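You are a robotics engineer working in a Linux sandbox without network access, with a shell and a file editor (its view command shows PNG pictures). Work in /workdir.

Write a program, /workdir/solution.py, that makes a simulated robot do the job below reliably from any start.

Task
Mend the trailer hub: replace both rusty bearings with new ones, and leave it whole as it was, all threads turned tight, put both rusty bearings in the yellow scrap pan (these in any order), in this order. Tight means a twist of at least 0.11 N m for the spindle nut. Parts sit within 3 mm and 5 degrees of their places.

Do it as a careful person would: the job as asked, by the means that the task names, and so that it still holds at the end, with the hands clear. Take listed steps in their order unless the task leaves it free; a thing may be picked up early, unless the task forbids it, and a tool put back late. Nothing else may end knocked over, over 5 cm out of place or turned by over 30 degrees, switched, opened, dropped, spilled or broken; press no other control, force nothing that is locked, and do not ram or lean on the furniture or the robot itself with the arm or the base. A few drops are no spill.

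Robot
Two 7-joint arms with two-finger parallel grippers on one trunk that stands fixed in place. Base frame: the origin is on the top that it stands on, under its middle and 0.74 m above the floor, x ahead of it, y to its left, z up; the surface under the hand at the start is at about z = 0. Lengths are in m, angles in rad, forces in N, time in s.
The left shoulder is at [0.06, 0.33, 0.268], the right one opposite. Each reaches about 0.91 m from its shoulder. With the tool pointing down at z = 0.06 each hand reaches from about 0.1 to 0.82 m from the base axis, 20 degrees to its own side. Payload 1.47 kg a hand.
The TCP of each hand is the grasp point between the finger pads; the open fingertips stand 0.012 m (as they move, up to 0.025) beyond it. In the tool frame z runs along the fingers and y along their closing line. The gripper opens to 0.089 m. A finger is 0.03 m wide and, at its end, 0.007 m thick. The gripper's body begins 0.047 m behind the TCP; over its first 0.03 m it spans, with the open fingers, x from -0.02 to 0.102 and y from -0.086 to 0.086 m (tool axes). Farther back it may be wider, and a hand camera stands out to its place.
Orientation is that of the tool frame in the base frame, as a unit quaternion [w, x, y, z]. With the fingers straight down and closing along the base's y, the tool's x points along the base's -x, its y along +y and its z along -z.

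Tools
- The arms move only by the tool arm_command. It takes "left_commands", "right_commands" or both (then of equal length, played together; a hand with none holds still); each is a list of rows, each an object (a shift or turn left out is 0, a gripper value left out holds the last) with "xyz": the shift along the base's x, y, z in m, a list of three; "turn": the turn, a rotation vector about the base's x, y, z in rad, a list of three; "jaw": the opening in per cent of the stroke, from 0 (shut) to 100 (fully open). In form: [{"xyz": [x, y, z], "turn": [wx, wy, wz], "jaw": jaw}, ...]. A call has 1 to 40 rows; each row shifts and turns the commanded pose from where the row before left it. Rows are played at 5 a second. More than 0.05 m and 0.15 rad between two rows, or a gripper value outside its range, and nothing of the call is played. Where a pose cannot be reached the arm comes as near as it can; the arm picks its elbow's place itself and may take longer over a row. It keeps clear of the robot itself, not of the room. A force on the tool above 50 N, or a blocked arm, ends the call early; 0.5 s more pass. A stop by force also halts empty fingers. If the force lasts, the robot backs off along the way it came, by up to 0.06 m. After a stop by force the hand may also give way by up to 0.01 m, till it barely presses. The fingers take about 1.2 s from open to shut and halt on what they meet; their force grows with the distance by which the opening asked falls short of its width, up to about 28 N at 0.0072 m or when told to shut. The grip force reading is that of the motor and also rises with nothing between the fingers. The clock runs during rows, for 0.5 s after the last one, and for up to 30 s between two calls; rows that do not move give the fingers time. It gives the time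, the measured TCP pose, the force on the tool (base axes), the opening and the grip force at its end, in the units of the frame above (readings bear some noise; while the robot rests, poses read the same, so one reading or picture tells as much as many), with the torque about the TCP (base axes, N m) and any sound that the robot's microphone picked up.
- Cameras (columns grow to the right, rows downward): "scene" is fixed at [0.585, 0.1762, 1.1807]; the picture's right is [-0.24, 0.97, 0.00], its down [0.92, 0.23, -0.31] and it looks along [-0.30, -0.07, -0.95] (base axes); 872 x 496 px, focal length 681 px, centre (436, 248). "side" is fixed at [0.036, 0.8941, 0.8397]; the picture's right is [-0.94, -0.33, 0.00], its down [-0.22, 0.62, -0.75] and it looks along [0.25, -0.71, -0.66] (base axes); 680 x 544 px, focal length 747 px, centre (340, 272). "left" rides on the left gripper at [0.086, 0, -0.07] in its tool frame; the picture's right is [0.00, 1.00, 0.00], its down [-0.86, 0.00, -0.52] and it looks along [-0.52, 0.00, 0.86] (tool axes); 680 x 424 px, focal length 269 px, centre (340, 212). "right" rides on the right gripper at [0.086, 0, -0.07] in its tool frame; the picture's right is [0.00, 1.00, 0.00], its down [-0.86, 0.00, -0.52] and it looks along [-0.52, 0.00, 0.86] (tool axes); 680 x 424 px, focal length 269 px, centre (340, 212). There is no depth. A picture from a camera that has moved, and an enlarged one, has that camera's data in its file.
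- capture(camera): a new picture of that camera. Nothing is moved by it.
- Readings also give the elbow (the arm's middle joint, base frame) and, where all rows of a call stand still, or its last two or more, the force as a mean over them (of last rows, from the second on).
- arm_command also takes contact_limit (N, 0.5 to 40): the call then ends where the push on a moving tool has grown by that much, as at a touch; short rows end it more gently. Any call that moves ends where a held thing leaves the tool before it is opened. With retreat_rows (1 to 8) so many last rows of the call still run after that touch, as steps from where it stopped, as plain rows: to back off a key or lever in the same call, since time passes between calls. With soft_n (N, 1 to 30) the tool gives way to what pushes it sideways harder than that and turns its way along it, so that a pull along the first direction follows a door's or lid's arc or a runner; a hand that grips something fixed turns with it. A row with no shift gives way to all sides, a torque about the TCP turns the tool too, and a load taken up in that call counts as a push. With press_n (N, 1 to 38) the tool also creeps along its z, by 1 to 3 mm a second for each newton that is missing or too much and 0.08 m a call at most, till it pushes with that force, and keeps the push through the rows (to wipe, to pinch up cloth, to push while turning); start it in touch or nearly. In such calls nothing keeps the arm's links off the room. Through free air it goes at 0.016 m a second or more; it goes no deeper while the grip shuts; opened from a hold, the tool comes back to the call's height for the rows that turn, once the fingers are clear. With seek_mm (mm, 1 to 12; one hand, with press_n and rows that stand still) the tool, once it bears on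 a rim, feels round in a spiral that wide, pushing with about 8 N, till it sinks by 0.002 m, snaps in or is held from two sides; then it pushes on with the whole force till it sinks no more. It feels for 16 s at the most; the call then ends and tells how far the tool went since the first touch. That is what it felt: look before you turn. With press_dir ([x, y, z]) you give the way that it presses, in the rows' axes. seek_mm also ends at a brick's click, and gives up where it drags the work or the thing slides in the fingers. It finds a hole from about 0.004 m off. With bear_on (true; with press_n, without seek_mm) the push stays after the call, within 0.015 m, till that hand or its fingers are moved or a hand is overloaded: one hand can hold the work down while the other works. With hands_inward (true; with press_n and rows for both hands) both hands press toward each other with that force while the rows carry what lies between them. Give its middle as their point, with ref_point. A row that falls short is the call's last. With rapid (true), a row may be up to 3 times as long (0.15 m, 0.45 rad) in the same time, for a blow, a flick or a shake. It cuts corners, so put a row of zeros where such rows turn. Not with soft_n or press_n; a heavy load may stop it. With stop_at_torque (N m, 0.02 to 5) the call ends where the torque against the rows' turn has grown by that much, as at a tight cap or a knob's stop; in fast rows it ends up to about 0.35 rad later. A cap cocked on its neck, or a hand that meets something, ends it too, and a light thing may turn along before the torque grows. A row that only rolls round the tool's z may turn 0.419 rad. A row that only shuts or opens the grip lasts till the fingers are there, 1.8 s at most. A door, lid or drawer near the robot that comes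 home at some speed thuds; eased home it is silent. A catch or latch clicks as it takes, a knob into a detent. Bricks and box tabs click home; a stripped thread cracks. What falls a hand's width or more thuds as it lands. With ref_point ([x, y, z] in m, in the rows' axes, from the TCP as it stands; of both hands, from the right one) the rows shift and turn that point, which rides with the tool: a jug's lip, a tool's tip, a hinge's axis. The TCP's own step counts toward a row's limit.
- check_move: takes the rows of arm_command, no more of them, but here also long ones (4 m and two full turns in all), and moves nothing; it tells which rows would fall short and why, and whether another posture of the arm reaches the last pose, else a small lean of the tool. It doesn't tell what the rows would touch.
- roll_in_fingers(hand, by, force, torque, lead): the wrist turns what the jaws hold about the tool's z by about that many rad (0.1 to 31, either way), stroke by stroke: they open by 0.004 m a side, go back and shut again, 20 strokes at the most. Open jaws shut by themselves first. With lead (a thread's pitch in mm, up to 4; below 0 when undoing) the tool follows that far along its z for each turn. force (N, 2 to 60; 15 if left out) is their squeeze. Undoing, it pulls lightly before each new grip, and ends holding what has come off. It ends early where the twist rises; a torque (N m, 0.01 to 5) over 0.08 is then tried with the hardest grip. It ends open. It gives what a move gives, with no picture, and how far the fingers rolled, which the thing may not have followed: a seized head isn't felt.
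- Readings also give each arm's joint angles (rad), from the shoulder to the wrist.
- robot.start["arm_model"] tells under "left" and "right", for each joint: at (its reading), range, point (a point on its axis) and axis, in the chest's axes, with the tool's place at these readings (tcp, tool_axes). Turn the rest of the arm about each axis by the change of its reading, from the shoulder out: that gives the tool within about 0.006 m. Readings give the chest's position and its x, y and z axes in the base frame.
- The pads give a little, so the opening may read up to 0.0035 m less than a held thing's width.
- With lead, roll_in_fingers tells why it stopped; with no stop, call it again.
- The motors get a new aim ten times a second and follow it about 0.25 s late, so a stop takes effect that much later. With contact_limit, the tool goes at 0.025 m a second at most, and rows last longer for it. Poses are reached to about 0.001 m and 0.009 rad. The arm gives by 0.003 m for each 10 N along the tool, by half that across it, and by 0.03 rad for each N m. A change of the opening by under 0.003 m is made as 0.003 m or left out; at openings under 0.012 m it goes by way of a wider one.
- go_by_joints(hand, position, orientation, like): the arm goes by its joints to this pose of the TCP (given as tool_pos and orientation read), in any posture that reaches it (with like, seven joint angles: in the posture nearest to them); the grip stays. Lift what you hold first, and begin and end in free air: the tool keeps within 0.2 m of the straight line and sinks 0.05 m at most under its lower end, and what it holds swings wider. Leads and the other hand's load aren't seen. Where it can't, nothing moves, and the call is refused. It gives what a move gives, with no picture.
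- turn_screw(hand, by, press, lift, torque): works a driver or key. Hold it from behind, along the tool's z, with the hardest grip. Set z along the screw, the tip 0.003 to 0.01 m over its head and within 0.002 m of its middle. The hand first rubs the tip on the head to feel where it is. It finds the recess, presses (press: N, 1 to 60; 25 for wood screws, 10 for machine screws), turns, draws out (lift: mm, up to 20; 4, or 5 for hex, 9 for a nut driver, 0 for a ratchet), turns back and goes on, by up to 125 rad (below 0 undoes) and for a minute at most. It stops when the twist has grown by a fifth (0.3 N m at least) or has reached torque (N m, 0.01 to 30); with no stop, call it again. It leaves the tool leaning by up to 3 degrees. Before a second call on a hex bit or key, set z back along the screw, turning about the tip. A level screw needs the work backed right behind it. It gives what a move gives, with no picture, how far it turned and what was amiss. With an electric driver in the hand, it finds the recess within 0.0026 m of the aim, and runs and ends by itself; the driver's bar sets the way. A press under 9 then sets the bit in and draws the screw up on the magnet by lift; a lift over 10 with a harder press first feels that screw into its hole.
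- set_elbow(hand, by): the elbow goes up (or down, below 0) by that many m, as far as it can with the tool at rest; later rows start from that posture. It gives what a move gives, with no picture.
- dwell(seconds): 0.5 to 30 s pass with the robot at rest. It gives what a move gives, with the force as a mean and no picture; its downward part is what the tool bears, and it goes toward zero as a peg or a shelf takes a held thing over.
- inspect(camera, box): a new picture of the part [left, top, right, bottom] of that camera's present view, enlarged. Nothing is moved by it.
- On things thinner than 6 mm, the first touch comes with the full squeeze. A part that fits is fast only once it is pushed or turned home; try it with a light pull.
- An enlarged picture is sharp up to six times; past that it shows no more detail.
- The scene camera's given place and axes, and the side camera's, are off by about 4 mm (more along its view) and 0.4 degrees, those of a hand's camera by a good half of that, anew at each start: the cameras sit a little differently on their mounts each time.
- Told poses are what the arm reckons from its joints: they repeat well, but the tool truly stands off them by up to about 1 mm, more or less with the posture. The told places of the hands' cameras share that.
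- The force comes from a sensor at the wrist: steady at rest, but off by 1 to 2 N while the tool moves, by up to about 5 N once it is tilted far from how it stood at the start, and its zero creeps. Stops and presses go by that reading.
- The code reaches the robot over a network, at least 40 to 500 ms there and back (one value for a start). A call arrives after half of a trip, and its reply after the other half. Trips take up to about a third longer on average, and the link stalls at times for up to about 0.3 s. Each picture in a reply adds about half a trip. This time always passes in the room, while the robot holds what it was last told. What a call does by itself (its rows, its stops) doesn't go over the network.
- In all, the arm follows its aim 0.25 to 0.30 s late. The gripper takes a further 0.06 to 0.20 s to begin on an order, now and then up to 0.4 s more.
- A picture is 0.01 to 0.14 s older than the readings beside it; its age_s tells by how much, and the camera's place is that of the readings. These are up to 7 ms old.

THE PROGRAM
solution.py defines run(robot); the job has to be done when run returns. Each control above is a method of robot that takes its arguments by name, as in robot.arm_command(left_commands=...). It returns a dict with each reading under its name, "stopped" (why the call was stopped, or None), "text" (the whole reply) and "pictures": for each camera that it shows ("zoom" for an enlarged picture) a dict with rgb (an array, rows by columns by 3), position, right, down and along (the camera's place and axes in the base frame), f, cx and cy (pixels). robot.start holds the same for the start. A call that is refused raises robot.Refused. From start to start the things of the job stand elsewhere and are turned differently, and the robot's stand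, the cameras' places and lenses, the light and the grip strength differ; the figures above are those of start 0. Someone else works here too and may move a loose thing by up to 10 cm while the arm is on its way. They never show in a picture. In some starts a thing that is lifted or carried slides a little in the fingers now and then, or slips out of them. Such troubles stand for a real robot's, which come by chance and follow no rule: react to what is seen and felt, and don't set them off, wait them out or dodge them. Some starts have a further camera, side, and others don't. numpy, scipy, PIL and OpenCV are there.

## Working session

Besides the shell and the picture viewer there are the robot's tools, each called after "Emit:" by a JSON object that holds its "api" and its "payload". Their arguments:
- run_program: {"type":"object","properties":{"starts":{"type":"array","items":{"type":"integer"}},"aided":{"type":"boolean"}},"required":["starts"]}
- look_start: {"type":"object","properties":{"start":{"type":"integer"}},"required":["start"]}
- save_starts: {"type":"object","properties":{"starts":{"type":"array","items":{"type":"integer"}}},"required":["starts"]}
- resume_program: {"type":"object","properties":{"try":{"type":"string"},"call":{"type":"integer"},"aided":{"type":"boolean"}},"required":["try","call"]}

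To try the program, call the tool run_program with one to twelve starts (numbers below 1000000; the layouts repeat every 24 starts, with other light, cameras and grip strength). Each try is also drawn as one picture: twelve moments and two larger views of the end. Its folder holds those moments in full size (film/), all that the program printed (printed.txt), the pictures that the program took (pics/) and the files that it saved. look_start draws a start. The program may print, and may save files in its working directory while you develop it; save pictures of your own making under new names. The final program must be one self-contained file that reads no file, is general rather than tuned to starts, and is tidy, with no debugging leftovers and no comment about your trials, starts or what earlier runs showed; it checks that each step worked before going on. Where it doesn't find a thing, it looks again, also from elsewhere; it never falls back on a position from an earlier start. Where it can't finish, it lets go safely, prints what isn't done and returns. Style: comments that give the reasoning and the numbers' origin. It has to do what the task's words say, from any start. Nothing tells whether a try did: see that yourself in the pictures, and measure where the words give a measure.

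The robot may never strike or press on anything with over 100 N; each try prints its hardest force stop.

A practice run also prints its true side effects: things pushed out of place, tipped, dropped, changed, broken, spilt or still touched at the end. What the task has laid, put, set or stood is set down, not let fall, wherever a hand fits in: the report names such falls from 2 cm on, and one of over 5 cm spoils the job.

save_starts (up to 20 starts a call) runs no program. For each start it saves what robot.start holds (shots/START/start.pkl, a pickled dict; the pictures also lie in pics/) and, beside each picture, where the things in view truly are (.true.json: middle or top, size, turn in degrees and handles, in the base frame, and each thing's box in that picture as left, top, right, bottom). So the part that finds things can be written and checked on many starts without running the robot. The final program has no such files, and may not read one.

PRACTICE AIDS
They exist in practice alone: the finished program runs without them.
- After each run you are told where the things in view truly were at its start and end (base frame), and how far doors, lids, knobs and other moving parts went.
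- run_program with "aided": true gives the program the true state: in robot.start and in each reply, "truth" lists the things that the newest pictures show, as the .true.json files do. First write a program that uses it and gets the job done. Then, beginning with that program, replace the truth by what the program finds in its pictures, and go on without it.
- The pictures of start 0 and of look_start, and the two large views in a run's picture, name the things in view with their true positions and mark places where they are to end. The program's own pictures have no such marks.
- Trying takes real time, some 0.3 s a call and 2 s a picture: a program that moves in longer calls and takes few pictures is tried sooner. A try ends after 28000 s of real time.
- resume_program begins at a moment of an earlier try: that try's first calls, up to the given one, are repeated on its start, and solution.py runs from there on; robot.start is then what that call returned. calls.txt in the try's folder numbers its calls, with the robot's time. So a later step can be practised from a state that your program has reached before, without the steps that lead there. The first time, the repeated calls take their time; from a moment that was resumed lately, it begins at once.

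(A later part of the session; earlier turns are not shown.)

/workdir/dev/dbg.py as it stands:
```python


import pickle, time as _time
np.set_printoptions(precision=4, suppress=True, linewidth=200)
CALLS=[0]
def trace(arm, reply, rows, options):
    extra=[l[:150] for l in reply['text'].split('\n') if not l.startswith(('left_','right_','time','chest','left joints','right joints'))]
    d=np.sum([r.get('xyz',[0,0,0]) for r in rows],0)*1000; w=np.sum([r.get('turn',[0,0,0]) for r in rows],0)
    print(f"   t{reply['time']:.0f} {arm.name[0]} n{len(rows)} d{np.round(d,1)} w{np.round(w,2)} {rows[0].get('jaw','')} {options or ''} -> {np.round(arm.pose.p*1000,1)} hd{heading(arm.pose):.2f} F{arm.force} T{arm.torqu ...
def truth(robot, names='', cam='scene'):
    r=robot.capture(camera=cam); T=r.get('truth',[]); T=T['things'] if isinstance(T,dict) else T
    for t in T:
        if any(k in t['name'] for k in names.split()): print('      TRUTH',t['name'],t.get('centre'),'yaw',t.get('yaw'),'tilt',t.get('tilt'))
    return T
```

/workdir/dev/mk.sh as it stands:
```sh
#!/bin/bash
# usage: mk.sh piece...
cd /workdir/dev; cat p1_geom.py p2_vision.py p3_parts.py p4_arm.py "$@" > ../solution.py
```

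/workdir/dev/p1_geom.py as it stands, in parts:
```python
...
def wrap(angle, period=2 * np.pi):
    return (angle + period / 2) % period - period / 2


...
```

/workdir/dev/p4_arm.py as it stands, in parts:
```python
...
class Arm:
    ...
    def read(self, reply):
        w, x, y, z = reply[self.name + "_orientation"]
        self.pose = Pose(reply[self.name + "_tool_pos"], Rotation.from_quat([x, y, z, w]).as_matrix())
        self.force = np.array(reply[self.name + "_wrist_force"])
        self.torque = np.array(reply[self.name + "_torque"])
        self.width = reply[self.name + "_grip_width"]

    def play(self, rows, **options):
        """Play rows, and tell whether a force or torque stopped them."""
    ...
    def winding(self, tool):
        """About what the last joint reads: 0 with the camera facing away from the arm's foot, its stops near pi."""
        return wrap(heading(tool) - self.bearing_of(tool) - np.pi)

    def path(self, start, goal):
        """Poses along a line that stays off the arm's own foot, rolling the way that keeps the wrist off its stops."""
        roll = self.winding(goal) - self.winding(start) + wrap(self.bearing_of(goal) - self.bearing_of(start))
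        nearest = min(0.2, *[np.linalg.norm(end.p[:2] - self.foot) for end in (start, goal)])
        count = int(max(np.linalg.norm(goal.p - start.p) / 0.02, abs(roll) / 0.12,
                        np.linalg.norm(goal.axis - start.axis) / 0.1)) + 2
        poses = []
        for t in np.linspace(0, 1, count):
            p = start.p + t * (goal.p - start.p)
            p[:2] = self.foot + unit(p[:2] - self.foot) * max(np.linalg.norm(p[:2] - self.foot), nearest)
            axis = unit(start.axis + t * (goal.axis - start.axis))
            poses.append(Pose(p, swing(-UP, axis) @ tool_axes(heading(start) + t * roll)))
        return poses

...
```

Emit:
{"api": "run_program", "payload": {"starts": [24,25,26,27,28,29,30,31,32,33,34,35], "aided": true}}

```text
start 24: the program ran to its end; ended at 49 s after 20 calls; force stops 0; side effects: none; picture: runs/023_start24/film.png
truly, at the start (base frame, m): new blue bearing middle [0.226, 0.197, 0.026], turned -138.0 degrees; new blue bearing middle [0.308, -0.186, 0.024], turned 92.0 degrees; hub body middle [0.24, 0.35, 0.1], turned -90.0 degrees; dust cap middle [0.24, 0.35, 0.144], turned -90.0 degrees; yellow scrap pan inside top [0.54, -0.17, 0.004], turned -90.0 degrees; hub board middle [0.28, 0.1, 0.009], turned -90.0 degrees; hub leaflet middle [0.546, 0.211, 0.133], turned -100.0 degrees
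truly, at the end (base frame, m): new blue bearing middle [0.226, 0.197, 0.026], turned -138.0 degrees; new blue bearing middle [0.308, -0.186, 0.024], turned 92.0 degrees; hub body middle [0.24, 0.35, 0.1], turned -90.0 degrees; dust cap middle [0.24, 0.35, 0.144], turned -90.0 degrees; yellow scrap pan inside top [0.54, -0.17, 0.004], turned -90.0 degrees; hub board middle [0.28, 0.1, 0.009], turned -90.0 degrees; hub leaflet middle [0.546, 0.211, 0.133], turned -100.0 degrees; axle stand middle [0.24, 0.35, 0.085], turned -90.0 degrees
   t7 l n28 d[ 351.7 -110.4  -46.4] w[ 0.    0.   -3.14]   -> [419.5 619.2 380.2] hd3.14 F[-0.1  0.   0.2] T[ 0.   -0.01  0.  ] w88.7 j7 -0.68 
   t14 r n34 d[ 105.8 -642.6  -46.4] w[ 0.    0.   -3.14]   -> [ 420.  -581.4  380.2] hd3.14 F[ 0.  -0.2 -0.1] T[0.03 0.   0.  ] w88.7 j7 -0.54 
   t20 l n23 d[ -19.5 -419.2   39.8] w[ 0.   -0.25  0.  ]   -> [399.3 198.8 419.7] hd-3.14 F[ 0.  -0.4 -0.3] T[ 0.06 -0.01  0.01] w88.7 j7 -0.05 
   t25 r n18 d[-20.  331.4  39.8] w[-0.   -0.25  0.01]   -> [ 399.  -248.8  419.3] hd-3.14 F[ 0.  -0.2  0.1] T[0.02 0.   0.  ] w88.7 j7 0.23 
   t30 l n23 d[ 20.7 421.2 -39.7] w[-0.    0.25 -0.  ]   -> [418.8 619.5 380.4] hd3.14 F[ 0.  -0.4 -0.2] T[ 0.07  0.   -0.01] w88.7 j7 -0.69 
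   t33 r n9 d[ -99.   -21.2 -119.3] w[ 0.    0.25 -0.  ]   -> [ 300.4 -270.8  299.9] hd3.14 F[-0.1 -0.3  0.2] T[ 0.04 -0.01  0.  ] w88.7 j7 0.20 
   t36 r n12 d[ -0.4 200.8   0.1] w[-0.  0.  0.]   -> [300.3 -69.3 300.2] hd-3.14 F[ 0.2 -0.4  0.1] T[0.06 0.03 0.  ] w88.7 j7 0.63 
   t43 r n28 d[ 119.7 -510.7   79.8] w[ 0.   -0.01 -0.  ]   -> [ 418.7 -580.8  380.9] hd3.14 F[ 0.2 -0.2  0.1] T[0.03 0.03 0.  ] w88.7 j7 -0.55 
   t49 l n27 d[-118.8 -489.5  -80.4] w[0.01 0.   0.  ]   -> [299.2 130.4 299.5] hd-3.14 F[ 0.  -0.1 -0.2] T[ 0.02  0.   -0.01] w88.7 j7 0.06

start 25: the program ran to its end; ended at 50 s after 20 calls; force stops 0; side effects: none; picture: runs/023_start25/film.png
truly, at the start (base frame, m): new blue bearing middle [0.254, -0.175, 0.024], turned 45.0 degrees; new blue bearing middle [0.246, -0.062, 0.026], turned 108.0 degrees; hub body middle [0.24, 0.25, 0.1], turned -90.0 degrees; dust cap middle [0.24, 0.25, 0.144], turned -90.0 degrees; yellow scrap pan inside top [0.54, -0.27, 0.004], turned -90.0 degrees; axle stand middle [0.24, 0.25, 0.085], turned -90.0 degrees; hub board middle [0.28, 0.0, 0.009], turned -90.0 degrees; hub leaflet middle [0.532, 0.238, 0.133], turned -82.0 degrees; yellow scrap pan middle [0.54, -0.27, 0.014], turned -90.0 degrees
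truly, at the end (base frame, m): new blue bearing middle [0.254, -0.175, 0.024], turned 45.0 degrees; new blue bearing middle [0.246, -0.062, 0.026], turned 108.0 degrees; hub body middle [0.24, 0.25, 0.1], turned -90.0 degrees; dust cap middle [0.24, 0.25, 0.144], turned -90.0 degrees; yellow scrap pan inside top [0.54, -0.27, 0.004], turned -90.0 degrees; axle stand middle [0.24, 0.25, 0.085], turned -90.0 degrees; hub board middle [0.28, 0.0, 0.009], turned -90.0 degrees; hub leaflet middle [0.532, 0.238, 0.133], turned -82.0 degrees
   t7 l n28 d[113.7 376.  -22.2] w[-0.   -0.    3.14]   -> [419.7 619.6 381.2] hd-3.14 F[-0.4  0.  -0.1] T[ 0.01 -0.06  0.  ] w88.7 j7 -0.64 
   t13 r n28 d[  36.8 -499.6    9.4] w[ 0.    0.   -3.14]   -> [ 420.9 -579.8  379.3] hd3.14 F[ 0.4 -0.3  0.7] T[0.03 0.03 0.  ] w88.7 j7 -0.55 
   t20 l n23 d[ -19.7 -419.6   38.8] w[ 0.   -0.25 -0.  ]   -> [400.2 198.4 419.9] hd-3.14 F[-0.3  0.6  0. ] T[-0.09 -0.04 -0.03] w88.7 j7 0.41 
   t25 r n18 d[-20.9 329.8  40.7] w[ 0.   -0.25  0.  ]   -> [ 400.7 -249.6  419.9] hd3.14 F[-0.5 -0.6  0. ] T[ 0.08 -0.08  0.03] w88.7 j7 0.19 
   t31 l n23 d[ 19.8 421.6 -39.9] w[-0.01  0.25  0.  ]   -> [420.1 621.7 381.3] hd3.14 F[0.1 0.  0.4] T[0.01 0.01 0.01] w88.7 j7 -0.66 
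   t33 r n9 d[-100.7  -20.4 -119.9] w[-0.01  0.24  0.  ]   -> [ 299.4 -270.4  299.1] hd-3.14 F[-0.1 -0.9  0.1] T[ 0.13 -0.01  0.  ] w88.7 j7 0.18 
   t37 r n12 d[  0.6 200.4   0.9] w[ 0.  0. -0.]   -> [300.5 -70.2 301. ] hd-3.14 F[-0.3 -0.9 -0.1] T[ 0.13 -0.06  0.  ] w88.7 j7 0.60 
   t44 r n28 d[ 119.5 -509.8   79. ] w[ 0.  0. -0.]   -> [ 419.5 -581.   379.1] hd-3.14 F[ 0.  -0.1 -0.3] T[0.01 0.   0.  ] w88.7 j7 -0.56 
   t50 l n27 d[-120.1 -491.7  -81.3] w[ 0.   -0.    0.01]   -> [299.9 130.  299.8] hd-3.14 F[-0.4  0.7  0.4] T[-0.08 -0.06  0.  ] w88.7 j7 0.57

start 26: the program ran to its end; ended at 46 s after 20 calls; force stops 0; side effects: none; picture: runs/023_start26/film.png
truly, at the start (base frame, m): new blue bearing middle [0.328, -0.108, 0.026], turned -158.0 degrees; new blue bearing middle [0.208, -0.092, 0.026], turned 151.0 degrees; hub body middle [0.24, 0.25, 0.1], turned -90.0 degrees; dust cap middle [0.24, 0.25, 0.144], turned -90.0 degrees; yellow scrap pan inside top [0.54, -0.27, 0.004], turned -90.0 degrees; axle stand middle [0.24, 0.25, 0.085], turned -90.0 degrees; hub leaflet middle [0.544, 0.214, 0.133], turned -85.0 degrees; hub board middle [0.28, 0.0, 0.009], turned -90.0 degrees; yellow scrap pan middle [0.54, -0.27, 0.014], turned -90.0 degrees
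truly, at the end (base frame, m): new blue bearing middle [0.328, -0.108, 0.026], turned -158.0 degrees; new blue bearing middle [0.208, -0.092, 0.026], turned 151.0 degrees; hub body middle [0.24, 0.25, 0.1], turned -90.0 degrees; dust cap middle [0.24, 0.25, 0.144], turned -90.0 degrees; yellow scrap pan inside top [0.54, -0.27, 0.004], turned -90.0 degrees; axle stand middle [0.24, 0.25, 0.085], turned -90.0 degrees; hub board middle [0.28, 0.0, 0.009], turned -90.0 degrees; hub leaflet middle [0.544, 0.214, 0.133], turned -85.0 degrees
   t6 l n28 d[104.2 388.  -25.2] w[-0.   -0.    3.14]   -> [421.4 621.6 381. ] hd-3.14 F[ 0.2 -0.2  0.2] T[0.02 0.03 0.  ] w88.8 j7 -0.65 
   t13 r n28 d[  38.5 -491.6   -0.9] w[ 0.    0.   -3.14]   -> [ 419.1 -580.2  380.6] hd3.14 F[-0.2 -0.2 -0.2] T[ 0.04 -0.03 -0.01] w88.8 j7 -0.55 
   t18 l n23 d[ -21.4 -421.6   39. ] w[ 0.   -0.25 -0.  ]   -> [398.3 197.9 420.2] hd-3.14 F[ 0.1 -0.1 -0.1] T[0.02 0.04 0.  ] w88.8 j7 0.42 
   t23 r n18 d[-19.1 330.2  39.4] w[-0.   -0.25  0.  ]   -> [ 401.  -249.3  419.8] hd3.14 F[ 0.1 -0.5 -0.4] T[0.08 0.   0.01] w88.8 j7 0.20 
   t28 l n23 d[ 21.7 422.1 -40.2] w[-0.    0.25 -0.01]   -> [420.5 620.8 381.1] hd3.14 F[-0.1  0.   0. ] T[-0.01 -0.02  0.  ] w88.8 j7 -0.65 
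   t31 r n9 d[-101.   -20.7 -119.8] w[0.01 0.25 0.  ]   -> [ 299.8 -271.   300. ] hd-3.14 F[ 0.   0.  -0.1] T[0.02 0.01 0.01] w88.8 j7 0.18 
   t34 r n12 d[  0.2 201.    0. ] w[-0.  0. -0.]   -> [299.8 -68.7 299.7] hd-3.14 F[-0.3 -0.4 -0.2] T[ 0.07 -0.05  0.  ] w88.8 j7 0.61 
   t40 r n28 d[ 120.2 -511.3   80.3] w[ 0. -0. -0.]   -> [ 421.2 -580.   381.4] hd3.14 F[-0.3 -0.2 -0.1] T[ 0.04 -0.05 -0.01] w88.8 j7 -0.56 
   t46 l n27 d[-120.5 -490.8  -81.1] w[-0.    0.01  0.  ]   -> [301.4 129.3 300.6] hd3.14 F[ 0.2 -0.2 -0.4] T[0.03 0.04 0.  ] w88.8 j7 0.57

start 27: the program ran to its end; ended at 49 s after 20 calls; force stops 0; side effects: none; picture: runs/023_start27/film.png
truly, at the start (base frame, m): new blue bearing middle [0.301, -0.25, 0.019], turned 41.0 degrees; new blue bearing middle [0.236, 0.12, 0.026], turned 89.0 degrees; hub body middle [0.24, 0.35, 0.1], turned -90.0 degrees; dust cap middle [0.24, 0.35, 0.144], turned -90.0 degrees; yellow scrap pan inside top [0.54, -0.17, 0.004], turned -90.0 degrees; yellow scrap pan middle [0.54, -0.17, 0.014], turned -90.0 degrees; axle stand middle [0.24, 0.35, 0.085], turned -90.0 degrees; hub leaflet middle [0.519, 0.245, 0.133], turned -93.0 degrees; hub board middle [0.28, 0.1, 0.009], turned -90.0 degrees
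truly, at the end (base frame, m): new blue bearing middle [0.301, -0.25, 0.019], turned 41.0 degrees; new blue bearing middle [0.236, 0.12, 0.026], turned 89.0 degrees; hub body middle [0.24, 0.35, 0.1], turned -90.0 degrees; dust cap middle [0.24, 0.35, 0.144], turned -90.0 degrees; yellow scrap pan inside top [0.54, -0.17, 0.004], turned -90.0 degrees; hub board middle [0.28, 0.1, 0.009], turned -90.0 degrees; hub leaflet middle [0.519, 0.245, 0.133], turned -93.0 degrees; axle stand middle [0.24, 0.35, 0.085], turned -90.0 degrees
   t7 l n28 d[140.6 345.3 -44.1] w[0.   0.   3.14]   -> [419.7 620.6 381.1] hd3.14 F[-0.1  0.1 -0.3] T[-0.02 -0.01  0.  ] w88.7 j7 -0.65 
   t13 r n29 d[ -41.8 -548.3   12.9] w[ 0.    0.   -3.14]   -> [ 419.5 -581.   381.4] hd-3.14 F[-0.2  0.1  0.3] T[-0.01 -0.02  0.  ] w88.7 j7 -0.59 
   t20 l n23 d[ -19.7 -420.6   38.9] w[ 0.   -0.25  0.  ]   -> [399.4 199.7 420.5] hd-3.14 F[ 0.   0.  -0.1] T[0. 0. 0.] w88.7 j7 0.43 
   t24 r n18 d[-19.5 331.   38.6] w[-0.   -0.25 -0.  ]   -> [ 401.  -248.6  420. ] hd-3.14 F[ 0.  -0.3  0. ] T[0.04 0.   0.01] w88.7 j7 0.10 
   t30 l n23 d[ 20.6 420.3 -40.5] w[-0.01  0.25 -0.01]   -> [419.6 620.7 381.2] hd3.14 F[-0.4  0.4  0. ] T[-0.05 -0.04  0.  ] w88.7 j7 -0.66 
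   t32 r n9 d[-101.   -21.4 -120. ] w[ 0.    0.25 -0.  ]   -> [ 299.8 -270.6  300.5] hd-3.14 F[ 0.3 -0.1  0.3] T[0.02 0.04 0.  ] w88.7 j7 0.06 
   t36 r n12 d[  0.2 200.6  -0.5] w[-0.01 -0.   -0.  ]   -> [300.1 -70.2 300.1] hd3.14 F[0.2 0.  0.2] T[0.   0.02 0.  ] w88.7 j7 0.50 
   t42 r n28 d[ 119.9 -509.8   79.9] w[ 0. -0.  0.]   -> [ 419.1 -581.   381.4] hd-3.14 F[0.1 0.2 0.1] T[-0.03  0.02  0.  ] w88.7 j7 -0.58 
   t48 l n27 d[-119.6 -490.7  -81.2] w[0.01 0.   0.01]   -> [299.6 128.5 300.7] hd3.14 F[0. 0. 0.] T[-0.01  0.01  0.  ] w88.7 j7 0.60

start 28: the program ran to its end; ended at 50 s after 20 calls; force stops 0; side effects: none; picture: runs/023_start28/film.png
truly, at the start (base frame, m): new blue bearing middle [0.324, -0.109, 0.026], turned 103.0 degrees; new blue bearing middle [0.159, -0.278, 0.018], turned 17.0 degrees; hub body middle [0.24, 0.25, 0.1], turned -90.0 degrees; dust cap middle [0.24, 0.25, 0.144], turned -90.0 degrees; yellow scrap pan inside top [0.54, -0.27, 0.004], turned -90.0 degrees; hub leaflet middle [0.514, 0.078, 0.133], turned -88.0 degrees; axle stand middle [0.24, 0.25, 0.085], turned -90.0 degrees; hub board middle [0.28, 0.0, 0.009], turned -90.0 degrees; yellow scrap pan middle [0.54, -0.27, 0.014], turned -90.0 degrees; charger switch middle [0.88, 0.102, 0.387], turned to -0.0 degrees (shut 0.0, open 50.0)
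truly, at the end (base frame, m): new blue bearing middle [0.324, -0.109, 0.026], turned 103.0 degrees; new blue bearing middle [0.159, -0.278, 0.018], turned 17.0 degrees; hub body middle [0.24, 0.25, 0.1], turned -90.0 degrees; dust cap middle [0.24, 0.25, 0.144], turned -90.0 degrees; yellow scrap pan inside top [0.54, -0.27, 0.004], turned -90.0 degrees; axle stand middle [0.24, 0.25, 0.085], turned -90.0 degrees; hub leaflet middle [0.514, 0.078, 0.133], turned -88.0 degrees; hub board middle [0.28, 0.0, 0.009], turned -90.0 degrees
truly, parts that move: charger switch turns from 0 (shut) to 50 (open) degrees: -0 at the start, -0 to -0 on the way, -0 at the end
   t7 l n28 d[ 58.7 329.5  -0.9] w[0.   0.   3.14]   -> [420.5 620.1 380.9] hd3.14 F[ 0.1 -0.1  0.3] T[0.01 0.01 0.  ] w88.7 j7 -0.61 
   t14 r n29 d[ -41.4 -543.6   34. ] w[ 0.    0.   -3.14]   -> [ 419.4 -579.7  379.5] hd3.14 F[0.1 0.1 0.1] T[-0.01  0.01  0.  ] w88.7 j7 -0.58 
   t20 l n23 d[ -20.5 -420.1   39.1] w[ 0.   -0.25  0.  ]   -> [400.9 199.6 420.4] hd3.14 F[-0.1  0.   0. ] T[ 0.   -0.01  0.  ] w88.7 j7 0.50 
   t25 r n18 d[-19.4 329.7  40.5] w[-0.   -0.25  0.  ]   -> [ 401.  -249.9  420.8] hd-3.14 F[-0.1 -0.1  0.2] T[ 0.03 -0.01  0.01] w88.7 j7 0.10 
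   t31 l n23 d[ 19.1 420.4 -40.4] w[-0.    0.25  0.  ]   -> [420.8 620.2 380.7] hd-3.14 F[-0.2  0.1  0.2] T[-0.01 -0.04  0.  ] w88.7 j7 -0.59 
   t33 r n9 d[-101.   -20.1 -120.8] w[ 0.    0.25 -0.  ]   -> [ 299.9 -269.7  299.7] hd-3.14 F[0.2 0.  0.1] T[0.02 0.03 0.  ] w88.7 j7 0.06 
   t36 r n11 d[  0.1 199.7   0.3] w[-0. -0. -0.]   -> [300.1 -69.  299.6] hd-3.14 F[0.1 0.2 0. ] T[-0.01  0.    0.  ] w88.7 j7 0.50 
   t43 r n28 d[ 119.9 -511.    80.4] w[ 0. -0. -0.]   -> [ 418.2 -579.9  381.2] hd-3.14 F[-0.1  0.2  0.3] T[-0.02 -0.02  0.  ] w88.7 j7 -0.58 
   t49 l n27 d[-120.8 -490.2  -80.7] w[ 0.  0. -0.]   -> [301.4 128.5 300.1] hd3.14 F[0.1 0.1 0.2] T[-0.02  0.01  0.  ] w88.7 j7 0.67

start 29: the program ran to its end; ended at 33 s after 20 calls; force stops 0; side effects: none; picture: runs/023_start29/film.png
truly, at the start (base frame, m): new blue bearing middle [0.162, -0.064, 0.02], turned 101.0 degrees; new blue bearing middle [0.259, -0.083, 0.026], turned 110.0 degrees; hub body middle [0.24, 0.25, 0.1], turned -90.0 degrees; dust cap middle [0.24, 0.25, 0.144], turned -90.0 degrees; yellow scrap pan inside top [0.54, -0.27, 0.004], turned -90.0 degrees; axle stand middle [0.24, 0.25, 0.085], turned -90.0 degrees; hub leaflet middle [0.548, 0.173, 0.133], turned -103.0 degrees
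truly, at the end (base frame, m): new blue bearing middle [0.162, -0.064, 0.02], turned 101.0 degrees; new blue bearing middle [0.259, -0.083, 0.026], turned 110.0 degrees; hub body middle [0.24, 0.25, 0.1], turned -90.0 degrees; dust cap middle [0.24, 0.25, 0.144], turned -90.0 degrees; yellow scrap pan inside top [0.54, -0.27, 0.004], turned -90.0 degrees; axle stand middle [0.24, 0.25, 0.085], turned -90.0 degrees; hub leaflet middle [0.548, 0.173, 0.133], turned -103.0 degrees
   t3 l n28 d[ 56.  265.1  17.7] w[ 0.    0.   -3.14]   -> [382.7 439.8 368.1] hd-1.01 F[-0.1 -0.2  0.1] T[0.01 0.   0.  ] w88.8 j7 -3.06 ["left hand out of reach, approached as far as the arm can: row 9 (row 9: the arm would meet the robot's body; short by 0.003 m and 0.035 rad)"]
   t10 r n28 d[ -37.6 -509.   -47.8] w[ 0.    0.   -3.14]   -> [ 420.  -581.4  379.8] hd3.14 F[ 0.3 -0.1 -0.1] T[0.01 0.04 0.  ] w88.8 j7 -0.51 
   t12 l n19 d[  17.3 -239.8   51.9] w[ 0.27 -0.25 -2.1 ]   -> [382.8 439.7 368. ] hd-1.01 F[-0.1 -0.2  0.1] T[ 0.03 -0.02  0.  ] w88.8 j7 -3.06 ["left hand out of reach, approached as far as the arm can: row 1 (row 1: the arm would meet the robot's body; short by 0.014 m and 0.122 rad)"]
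   t17 r n18 d[-20.  331.4  40.2] w[-0.   -0.25  0.  ]   -> [ 399.  -249.9  420.6] hd3.14 F[ 0.  -0.2 -0.1] T[ 0.02 -0.01  0.  ] w88.8 j7 0.33 
   t18 l n19 d[ 37.2 180.3  12. ] w[ 0.   -0.   -2.13]   -> [382.8 439.7 368. ] hd-1.01 F[-0.2 -0.2  0.1] T[ 0.02 -0.03  0.  ] w88.8 j7 -3.06 ["left hand out of reach, approached as far as the arm can: row 1 (row 1: the arm would meet the robot's body; short by 0.01 m and 0.122 rad)"]
   t21 r n9 d[ -99.   -20.1 -120.6] w[0.   0.24 0.  ]   -> [ 300.1 -270.4  299.2] hd-3.14 F[ 0.  -0.2 -0.1] T[0.03 0.01 0.  ] w88.8 j7 0.32 
   t25 r n12 d[ -0.1 200.4   0.8] w[-0.  0. -0.]   -> [299.3 -69.6 300.3] hd-3.14 F[ 0.1 -0.3 -0.2] T[0.04 0.   0.  ] w88.8 j7 0.71 
   t31 r n28 d[ 120.7 -510.4   79.7] w[ 0. -0. -0.]   -> [ 421.5 -580.   382. ] hd3.14 F[ 0.1 -0.2 -0.3] T[0.03 0.02 0.  ] w88.8 j7 -0.51 
   t32 l n19 d[ -82.8 -309.7  -68. ] w[ 0.   -0.   -2.13]   -> [382.8 439.7 368. ] hd-1.01 F[-0.2  0.  -0.1] T[ 0.   -0.03  0.01] w88.8 j7 -3.06 ["left hand out of reach, approached as far as the arm can: row 1 (row 1: the arm would meet the robot's body; short by 0.018 m and 0.122 rad)"]

start 30: the program ran to its end; ended at 46 s after 20 calls; force stops 0; side effects: none; picture: runs/023_start30/film.png
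truly, at the start (base frame, m): new blue bearing middle [0.187, -0.325, 0.024], turned 75.0 degrees; new blue bearing middle [0.316, -0.216, 0.024], turned -128.0 degrees; hub body middle [0.24, 0.25, 0.1], turned -90.0 degrees; dust cap middle [0.24, 0.25, 0.144], turned -90.0 degrees; yellow scrap pan inside top [0.54, -0.27, 0.004], turned -90.0 degrees; axle stand middle [0.24, 0.25, 0.085], turned -90.0 degrees; hub leaflet middle [0.551, 0.205, 0.133], turned -97.0 degrees; hub board middle [0.28, 0.0, 0.009], turned -90.0 degrees
truly, at the end (base frame, m): new blue bearing middle [0.187, -0.325, 0.024], turned 75.0 degrees; new blue bearing middle [0.316, -0.216, 0.024], turned -128.0 degrees; hub body middle [0.24, 0.25, 0.1], turned -90.0 degrees; dust cap middle [0.24, 0.25, 0.144], turned -90.0 degrees; yellow scrap pan inside top [0.54, -0.27, 0.004], turned -90.0 degrees; axle stand middle [0.24, 0.25, 0.085], turned -90.0 degrees; hub board middle [0.28, 0.0, 0.009], turned -90.0 degrees; hub leaflet middle [0.551, 0.205, 0.133], turned -97.0 degrees
   t6 l n28 d[ 81.8 423.3  29.4] w[-0.   -0.    3.14]   -> [419.5 620.6 380.3] hd3.14 F[-0.4 -0.3 -0.6] T[ 0.03 -0.06  0.01] w88.8 j7 -0.65 
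   t13 r n28 d[  47.3 -459.7  -68. ] w[ 0.    0.   -3.14]   -> [ 420.6 -580.   380.6] hd3.14 F[-0.5  0.  -0.3] T[ 0.   -0.07  0.  ] w88.8 j7 -0.53 
   t18 l n23 d[ -19.5 -420.6   39.7] w[ 0.   -0.25  0.01]   -> [399.6 200.2 420.4] hd-3.13 F[-0.3 -0.4 -0.1] T[ 0.06 -0.05  0.02] w88.8 j7 0.43 
   t23 r n18 d[-20.6 330.   39.4] w[-0.   -0.25  0.  ]   -> [ 400.5 -248.9  418.9] hd3.14 F[ 0.2 -0.6  0.3] T[0.1  0.03 0.02] w88.8 j7 0.28 
   t28 l n23 d[ 20.4 419.8 -40.4] w[-0.    0.25 -0.01]   -> [419.6 620.7 380.8] hd3.14 F[-0.2  0.1 -0.3] T[-0.03 -0.04  0.  ] w88.8 j7 -0.65 
   t30 r n9 d[-100.5  -21.1 -118.9] w[0.   0.25 0.  ]   -> [ 299.9 -270.5  299.7] hd-3.14 F[ 0.3 -0.1  0.1] T[0.02 0.04 0.  ] w88.8 j7 0.27 
   t34 r n12 d[  0.1 200.5   0.3] w[ 0. -0. -0.]   -> [299.8 -70.4 300.2] hd-3.14 F[ 0.  -0.1  0.2] T[0.02 0.   0.  ] w88.8 j7 0.67 
   t40 r n28 d[ 120.2 -509.6   79.8] w[ 0. -0. -0.]   -> [ 421.1 -581.1  381.6] hd-3.14 F[ 0.1 -0.2 -0.1] T[0.03 0.03 0.  ] w88.8 j7 -0.54 
   t46 l n27 d[-119.6 -490.7  -80.8] w[-0.   -0.01  0.  ]   -> [299.9 129.  299.3] hd-3.14 F[-0.2 -0.2 -0.2] T[ 0.02 -0.03  0.  ] w88.8 j7 0.59

start 31: the program ran to its end; ended at 52 s after 20 calls; force stops 0; side effects: none; picture: runs/023_start31/film.png
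truly, at the start (base frame, m): new blue bearing middle [0.336, -0.123, 0.026], turned 90.0 degrees; new blue bearing middle [0.202, -0.168, 0.024], turned 27.0 degrees; hub body middle [0.24, 0.25, 0.1], turned -90.0 degrees; dust cap middle [0.24, 0.25, 0.144], turned -90.0 degrees; yellow scrap pan inside top [0.54, -0.27, 0.004], turned -90.0 degrees; hub board middle [0.28, 0.0, 0.009], turned -90.0 degrees; axle stand middle [0.24, 0.25, 0.085], turned -90.0 degrees; hub leaflet middle [0.517, 0.186, 0.133], turned -86.0 degrees; yellow scrap pan middle [0.54, -0.27, 0.014], turned -90.0 degrees
truly, at the end (base frame, m): new blue bearing middle [0.336, -0.123, 0.026], turned 90.0 degrees; new blue bearing middle [0.202, -0.168, 0.024], turned 27.0 degrees; hub body middle [0.24, 0.25, 0.1], turned -90.0 degrees; dust cap middle [0.24, 0.25, 0.144], turned -90.0 degrees; yellow scrap pan inside top [0.54, -0.27, 0.004], turned -90.0 degrees; axle stand middle [0.24, 0.25, 0.085], turned -90.0 degrees; hub leaflet middle [0.517, 0.186, 0.133], turned -86.0 degrees; hub board middle [0.28, 0.0, 0.009], turned -90.0 degrees
   t7 l n28 d[107.3 384.1 -28.8] w[-0.   -0.    3.14]   -> [420.5 619.7 378.8] hd-3.14 F[-0.2 -0.2  0. ] T[ 0.02 -0.02  0.  ] w88.8 j7 -0.63 
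   t14 r n28 d[  40.8 -482.7   33.7] w[ 0.    0.   -3.14]   -> [ 419.8 -580.9  378.9] hd3.14 F[ 0.1  0.  -0.1] T[0.01 0.03 0.  ] w88.8 j7 -0.55 
   t21 l n23 d[ -20.5 -419.7   41.2] w[-0.   -0.25 -0.  ]   -> [400.8 198.9 420.7] hd3.14 F[ 0.   0.2 -0.2] T[-0.03 -0.01  0.  ] w88.8 j7 0.44 
   t26 r n18 d[-19.8 330.9  41.1] w[-0.   -0.25  0.01]   -> [ 399.4 -248.3  419.3] hd-3.14 F[ 0.1  0.1 -0.1] T[-0.02  0.   -0.01] w88.8 j7 0.23 
   t32 l n23 d[ 19.2 421.1 -40.7] w[0.01 0.25 0.01]   -> [420.9 619.3 380.1] hd-3.14 F[0.1 0.  0.2] T[0.01 0.01 0.01] w88.8 j7 -0.62 
   t35 r n9 d[ -99.4  -21.7 -119.3] w[0.   0.25 0.  ]   -> [ 300.1 -270.2  300.1] hd-3.14 F[0.2 0.1 0. ] T[-0.01  0.02  0.  ] w88.8 j7 0.20 
   t39 r n12 d[ -0.1 200.2  -0.1] w[ 0.    0.01 -0.01]   -> [299.9 -70.2 300.5] hd-3.14 F[ 0.  -0.2  0.2] T[ 0.03 -0.01  0.  ] w88.8 j7 0.62 
   t46 r n28 d[ 120.1 -509.8   79.5] w[ 0.   -0.   -0.01]   -> [ 418.8 -580.8  378.7] hd3.14 F[ 0.1  0.  -0.1] T[0.   0.01 0.  ] w88.8 j7 -0.55 
   t52 l n27 d[-120.9 -489.3  -80.1] w[-0.    0.   -0.01]   -> [299.4 130.2 298.9] hd-3.14 F[-0.1  0.   0. ] T[-0.01 -0.01  0.  ] w88.8 j7 0.62

start 32: the program ran to its end; ended at 53 s after 20 calls; force stops 0; side effects: none; picture: runs/023_start32/film.png
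truly, at the start (base frame, m): new blue bearing middle [0.201, -0.05, 0.026], turned -3.0 degrees; new blue bearing middle [0.331, -0.243, 0.024], turned 123.0 degrees; hub body middle [0.24, 0.25, 0.1], turned -90.0 degrees; dust cap middle [0.24, 0.25, 0.144], turned -90.0 degrees; yellow scrap pan inside top [0.54, -0.27, 0.004], turned -90.0 degrees; axle stand middle [0.24, 0.25, 0.085], turned -90.0 degrees; hub leaflet middle [0.539, 0.103, 0.133], turned -91.0 degrees; hub board middle [0.28, 0.0, 0.009], turned -90.0 degrees
truly, at the end (base frame, m): new blue bearing middle [0.201, -0.05, 0.026], turned -3.0 degrees; new blue bearing middle [0.331, -0.243, 0.024], turned 123.0 degrees; hub body middle [0.24, 0.25, 0.1], turned -90.0 degrees; dust cap middle [0.24, 0.25, 0.144], turned -90.0 degrees; yellow scrap pan inside top [0.54, -0.27, 0.004], turned -90.0 degrees; axle stand middle [0.24, 0.25, 0.085], turned -90.0 degrees; hub leaflet middle [0.539, 0.103, 0.133], turned -91.0 degrees; hub board middle [0.28, 0.0, 0.009], turned -90.0 degrees
   t7 l n28 d[109.5 381.8 -37.4] w[-0.   -0.    3.14]   -> [421.3 619.1 379.8] hd-3.14 F[ 0.2  0.  -0.2] T[0.   0.01 0.  ] w88.8 j7 -0.65 
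   t14 r n31 d[ 100.  -567.6  -75.1] w[-0.    0.   -3.14]   -> [ 419.2 -579.6  379.7] hd3.14 F[ 0.2  0.2 -0.1] T[-0.02  0.03  0.01] w88.8 j7 -0.56 
   t22 l n23 d[ -21.3 -419.1   40.2] w[ 0.   -0.25  0.  ]   -> [398.9 200.8 419.1] hd-3.14 F[ 0.   0.  -0.2] T[0. 0. 0.] w88.8 j7 0.38 
   t27 r n18 d[-19.2 329.6  40.3] w[-0.   -0.25  0.  ]   -> [ 400.  -249.8  420.6] hd-3.14 F[0.3 0.5 0.4] T[-0.07  0.05  0.  ] w88.8 j7 0.17 
   t33 l n23 d[ 21.1 419.2 -39.1] w[-0.01  0.24 -0.  ]   -> [421.1 622.  379.8] hd3.14 F[-0.1 -0.1  0. ] T[ 0.02 -0.01  0.  ] w88.8 j7 -0.67 
   t36 r n9 d[-100.   -20.2 -120.6] w[ 0.    0.25 -0.  ]   -> [ 300.2 -269.3  300.5] hd-3.14 F[ 0.1 -0.1  0.2] T[0.02 0.   0.01] w88.8 j7 0.15 
   t39 r n11 d[ -0.2 199.3  -0.5] w[ 0. -0.  0.]   -> [300.9 -70.7 300. ] hd-3.14 F[0.1 0.  0.2] T[0.   0.   0.01] w88.8 j7 0.58 
   t46 r n28 d[ 119.1 -509.3   80. ] w[-0.01 -0.   -0.  ]   -> [ 419.6 -581.8  380.7] hd3.14 F[0.4 0.1 0.1] T[-0.01  0.05  0.02] w88.8 j7 -0.56 
   t52 l n27 d[-121.1 -492.   -79.8] w[0.01 0.   0.  ]   -> [298.6 130.1 298.4] hd3.14 F[ 0.  -0.1  0.1] T[0. 0. 0.] w88.8 j7 0.55

start 33: the program ran to its end; ended at 54 s after 20 calls; force stops 0; side effects: none; picture: runs/023_start33/film.png
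truly, at the start (base frame, m): new blue bearing middle [0.207, 0.043, 0.026], turned 165.0 degrees; new blue bearing middle [0.223, -0.068, 0.026], turned 66.0 degrees; hub body middle [0.24, 0.3, 0.1], turned -90.0 degrees; dust cap middle [0.24, 0.3, 0.144], turned -90.0 degrees; yellow scrap pan inside top [0.54, -0.22, 0.004], turned -90.0 degrees; hub leaflet middle [0.514, 0.261, 0.133], turned -89.0 degrees; hub board middle [0.28, 0.05, 0.009], turned -90.0 degrees; axle stand middle [0.24, 0.3, 0.085], turned -90.0 degrees
truly, at the end (base frame, m): new blue bearing middle [0.207, 0.043, 0.026], turned 165.0 degrees; new blue bearing middle [0.223, -0.068, 0.026], turned 66.0 degrees; hub body middle [0.24, 0.3, 0.1], turned -90.0 degrees; dust cap middle [0.24, 0.3, 0.144], turned -90.0 degrees; yellow scrap pan inside top [0.54, -0.22, 0.004], turned -90.0 degrees; hub board middle [0.28, 0.05, 0.009], turned -90.0 degrees; axle stand middle [0.24, 0.3, 0.085], turned -90.0 degrees; hub leaflet middle [0.514, 0.261, 0.133], turned -89.0 degrees
   t7 l n28 d[ 42.7 177.9  14.9] w[ 0.    0.   -3.14]   -> [421.  620.4 381.5] hd3.14 F[ 0.  -0.1  0.2] T[ 0.01 -0.01  0.  ] w88.8 j7 -0.68 
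   t15 r n33 d[  32.2 -637.    31.2] w[ 0.    0.   -3.14]   -> [ 419.2 -579.8  380.5] hd3.14 F[-0.1  0.   0.3] T[ 0.   -0.02  0.  ] w88.8 j7 -0.55 
   t22 l n23 d[ -21.  -420.4   38.5] w[ 0.   -0.25  0.  ]   -> [398.3 199.6 419.6] hd-3.14 F[0.3 0.3 0.6] T[-0.04  0.07  0.  ] w88.8 j7 0.16 
   t27 r n18 d[-19.2 329.8  39.5] w[ 0.   -0.25  0.  ]   -> [ 400.7 -249.9  420.1] hd-3.14 F[-0.1 -0.2 -0.2] T[ 0.03 -0.01  0.01] w88.8 j7 0.21 
   t33 l n23 d[ 21.7 420.4 -39.6] w[-0.    0.25 -0.01]   -> [420.3 620.7 380.2] hd-3.14 F[0.  0.2 0.3] T[-0.03 -0.01  0.  ] w88.8 j7 -0.67 
   t36 r n9 d[-100.7  -20.1 -120.1] w[-0.    0.25  0.  ]   -> [ 299.7 -269.7  299.8] hd3.14 F[-0.1 -0.1  0. ] T[ 0.02 -0.01  0.01] w88.8 j7 0.19 
   t40 r n11 d[  0.3 199.7   0.2] w[-0. -0.  0.]   -> [299.6 -70.  299.8] hd-3.14 F[-0.1 -0.1  0.1] T[0.01 0.   0.  ] w88.8 j7 0.61 
   t47 r n28 d[ 120.4 -510.    80.2] w[ 0.01  0.   -0.  ]   -> [ 421.5 -580.4  381.3] hd-3.14 F[0.  0.1 0.1] T[-0.01  0.01  0.  ] w88.8 j7 -0.55 
   t53 l n27 d[-120.3 -490.7  -80.2] w[0. 0. 0.]   -> [300.8 128.4 299.9] hd3.14 F[0.  0.3 0.2] T[-0.04  0.    0.  ] w88.8 j7 0.30

start 34: the program ran to its end; ended at 49 s after 20 calls; force stops 0; side effects: none; picture: runs/023_start34/film.png
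truly, at the start (base frame, m): new blue bearing middle [0.305, -0.317, 0.024], turned 161.0 degrees; new blue bearing middle [0.333, -0.143, 0.026], turned 137.0 degrees; hub body middle [0.24, 0.25, 0.1], turned -90.0 degrees; dust cap middle [0.24, 0.25, 0.144], turned -90.0 degrees; yellow scrap pan inside top [0.54, -0.27, 0.004], turned -90.0 degrees; hub board middle [0.28, 0.0, 0.009], turned -90.0 degrees; hub leaflet middle [0.513, 0.175, 0.133], turned -90.0 degrees; yellow scrap pan middle [0.54, -0.27, 0.014], turned -90.0 degrees; axle stand middle [0.24, 0.25, 0.085], turned -90.0 degrees
truly, at the end (base frame, m): new blue bearing middle [0.305, -0.317, 0.024], turned 161.0 degrees; new blue bearing middle [0.333, -0.143, 0.026], turned 137.0 degrees; hub body middle [0.24, 0.25, 0.1], turned -90.0 degrees; dust cap middle [0.24, 0.25, 0.144], turned -90.0 degrees; yellow scrap pan inside top [0.54, -0.27, 0.004], turned -90.0 degrees; axle stand middle [0.24, 0.25, 0.085], turned -90.0 degrees; hub leaflet middle [0.513, 0.175, 0.133], turned -90.0 degrees; hub board middle [0.28, 0.0, 0.009], turned -90.0 degrees
   t7 l n28 d[ 62.9 458.1 -63.4] w[-0.   -0.    3.14]   -> [418.3 621.  381.2] hd3.14 F[-0.1 -0.2 -0.3] T[ 0.03 -0.02  0.  ] w88.8 j7 -0.64 
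   t13 r n28 d[  57.1 -432.5   24.6] w[ 0.    0.   -3.14]   -> [ 419.1 -580.1  380.1] hd3.14 F[0.  0.2 0.1] T[-0.02  0.01  0.  ] w88.8 j7 -0.52 
   t20 l n23 d[ -18.3 -421.    38.8] w[-0.   -0.25  0.  ]   -> [401.7 200.4 420.8] hd-3.14 F[-0.6  0.2 -0.9] T[-0.03 -0.12 -0.01] w88.8 j7 0.43 
   t24 r n18 d[-19.1 330.1  39.9] w[ 0.   -0.25  0.01]   -> [ 400.8 -249.4  419. ] hd-3.14 F[ 0.  -0.2  0. ] T[0.03 0.   0.  ] w88.8 j7 0.27 
   t30 l n23 d[ 18.3 419.6 -40.8] w[0.   0.25 0.  ]   -> [418.9 620.9 379.6] hd3.14 F[-0.1  0.   0. ] T[ 0.01 -0.02  0.  ] w88.8 j7 -0.64 
   t32 r n9 d[-100.8  -20.6 -119. ] w[-0.01  0.25 -0.  ]   -> [ 299.3 -271.   299.4] hd-3.14 F[0.3 0.3 0.4] T[-0.05  0.04  0.  ] w88.8 j7 0.26 
   t36 r n12 d[  0.7 201.    0.6] w[ 0.01 -0.   -0.  ]   -> [300.7 -68.9 300.7] hd-3.14 F[0.  0.2 0.3] T[-0.03  0.01  0.  ] w88.8 j7 0.67 
   t43 r n28 d[ 119.3 -511.1   79.3] w[ 0.  0. -0.]   -> [ 419.7 -580.6  379.3] hd3.14 F[-0.2  0.2  0.3] T[-0.02 -0.03  0.  ] w88.8 j7 -0.53 
   t49 l n27 d[-118.9 -490.9  -79.6] w[0.   0.01 0.  ]   -> [299.  128.9 298.8] hd3.14 F[-0.5 -0.1  0.1] T[ 0.01 -0.08  0.  ] w88.8 j7 0.61

start 35: the program ran to its end; ended at 45 s after 20 calls; force stops 0; side effects: none; picture: runs/023_start35/film.png
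truly, at the start (base frame, m): new blue bearing middle [0.254, -0.128, 0.026], turned -29.0 degrees; new blue bearing middle [0.16, -0.234, 0.019], turned 76.0 degrees; hub body middle [0.24, 0.25, 0.1], turned -90.0 degrees; dust cap middle [0.24, 0.25, 0.144], turned -90.0 degrees; yellow scrap pan inside top [0.54, -0.27, 0.004], turned -90.0 degrees; hub board middle [0.28, 0.0, 0.009], turned -90.0 degrees; yellow scrap pan middle [0.54, -0.27, 0.014], turned -90.0 degrees; hub leaflet middle [0.559, 0.22, 0.133], turned -97.0 degrees
truly, at the end (base frame, m): new blue bearing middle [0.254, -0.128, 0.026], turned -29.0 degrees; new blue bearing middle [0.16, -0.234, 0.019], turned 76.0 degrees; hub body middle [0.24, 0.25, 0.1], turned -90.0 degrees; dust cap middle [0.24, 0.25, 0.144], turned -90.0 degrees; yellow scrap pan inside top [0.54, -0.27, 0.004], turned -90.0 degrees; axle stand middle [0.24, 0.25, 0.085], turned -90.0 degrees; hub board middle [0.28, 0.0, 0.009], turned -90.0 degrees; hub leaflet middle [0.559, 0.22, 0.133], turned -97.0 degrees
   t6 l n28 d[136.3 -42.2  31.9] w[ 0.   -0.   -3.14]   -> [419.2 618.6 380.8] hd-3.14 F[0.1 0.2 0.2] T[-0.03  0.    0.  ] w88.8 j7 -0.70 
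   t13 r n28 d[ -36.7 -502.8    2.5] w[ 0.   -0.   -3.14]   -> [ 418.8 -579.9  379.7] hd3.14 F[-0.2 -0.2  0. ] T[ 0.04 -0.03  0.02] w88.8 j7 -0.57 
   t18 l n23 d[ -19.2 -418.6   39.2] w[-0.   -0.25 -0.  ]   -> [398.9 199.9 420.4] hd-3.14 F[0.  0.3 0. ] T[-0.05 -0.01 -0.01] w88.8 j7 -0.31 
   t22 r n18 d[-18.8 329.9  40.3] w[-0.   -0.25  0.  ]   -> [ 400.  -249.4  420.7] hd-3.14 F[-0.1 -0.3 -0.1] T[ 0.03 -0.01  0.02] w88.8 j7 0.14 
   t28 l n23 d[ 21.1 420.1 -40.4] w[0.   0.25 0.  ]   -> [421.  621.1 380.1] hd3.14 F[0.  0.  0.4] T[0. 0. 0.] w88.8 j7 -0.70 
   t30 r n9 d[-100.   -20.6 -120.7] w[0.   0.25 0.  ]   -> [ 300.3 -270.7  300.1] hd3.14 F[-0.1 -0.3  0.1] T[ 0.04 -0.01  0.02] w88.8 j7 0.10 
   t33 r n12 d[ -0.3 200.7  -0.1] w[ 0. -0. -0.]   -> [300.4 -70.3 299.9] hd-3.14 F[ 0.  -0.6 -0.1] T[ 0.08 -0.02  0.01] w88.8 j7 0.53 
   t39 r n28 d[ 119.6 -509.7   80.1] w[0. 0. 0.]   -> [ 419.  -581.1  381.1] hd-3.14 F[-0.2 -0.2 -0.3] T[ 0.03 -0.03  0.01] w88.8 j7 -0.57 
   t45 l n27 d[-121.  -491.1  -80.1] w[0. 0. 0.]   -> [298.5 129.5 299.7] hd-3.14 F[ 0.2  0.2 -0.2] T[-0.02  0.03  0.  ] w88.8 j7 -0.20
```

```bash
cd /workdir; python3 - <<'E'
s=open('dev/p4_arm.py').read()
s=s.replace('''        self.width = reply[self.name + "_grip_width"]
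''','''        self.width = reply[self.name + "_grip_width"]
        self.last_joint = reply[self.name + "_joint angles"][6] * (1 if self.name == "left" else -1)
''')
s=s.replace('''        roll = self.winding(goal) - self.winding(start) + wrap(''','''        wound = self.last_joint + wrap(self.winding(start) - self.last_joint)
        roll = self.winding(goal) - wound + wrap(''')
open('dev/p4_arm.py','w').write(s)
s=open('dev/dbg.py').read()
s=s.replace('''def trace(arm''','''_LOG=open('trace.txt','w')
def log(*a): print(*a,file=_LOG,flush=True)
def trace(arm''').replace('    print(f"   t','    log(f"   t').replace("print('      TRUTH'","log('      TRUTH'").replace("j7 {reply[arm.name+'_joint angles'][6]:.2f}\"","j7 {reply[arm.name+'_joint angles'][6]:.2f} el{np.round(reply[arm.name+'_elbow'],2)}\"")
open('dev/dbg.py','w').write(s)
E
dev/mk.sh dbg.py e14.py; ls runs/023_start24
```

```text
calls.txt
film
film.png
pics
printed.txt
solution.py
survey.pkl
```

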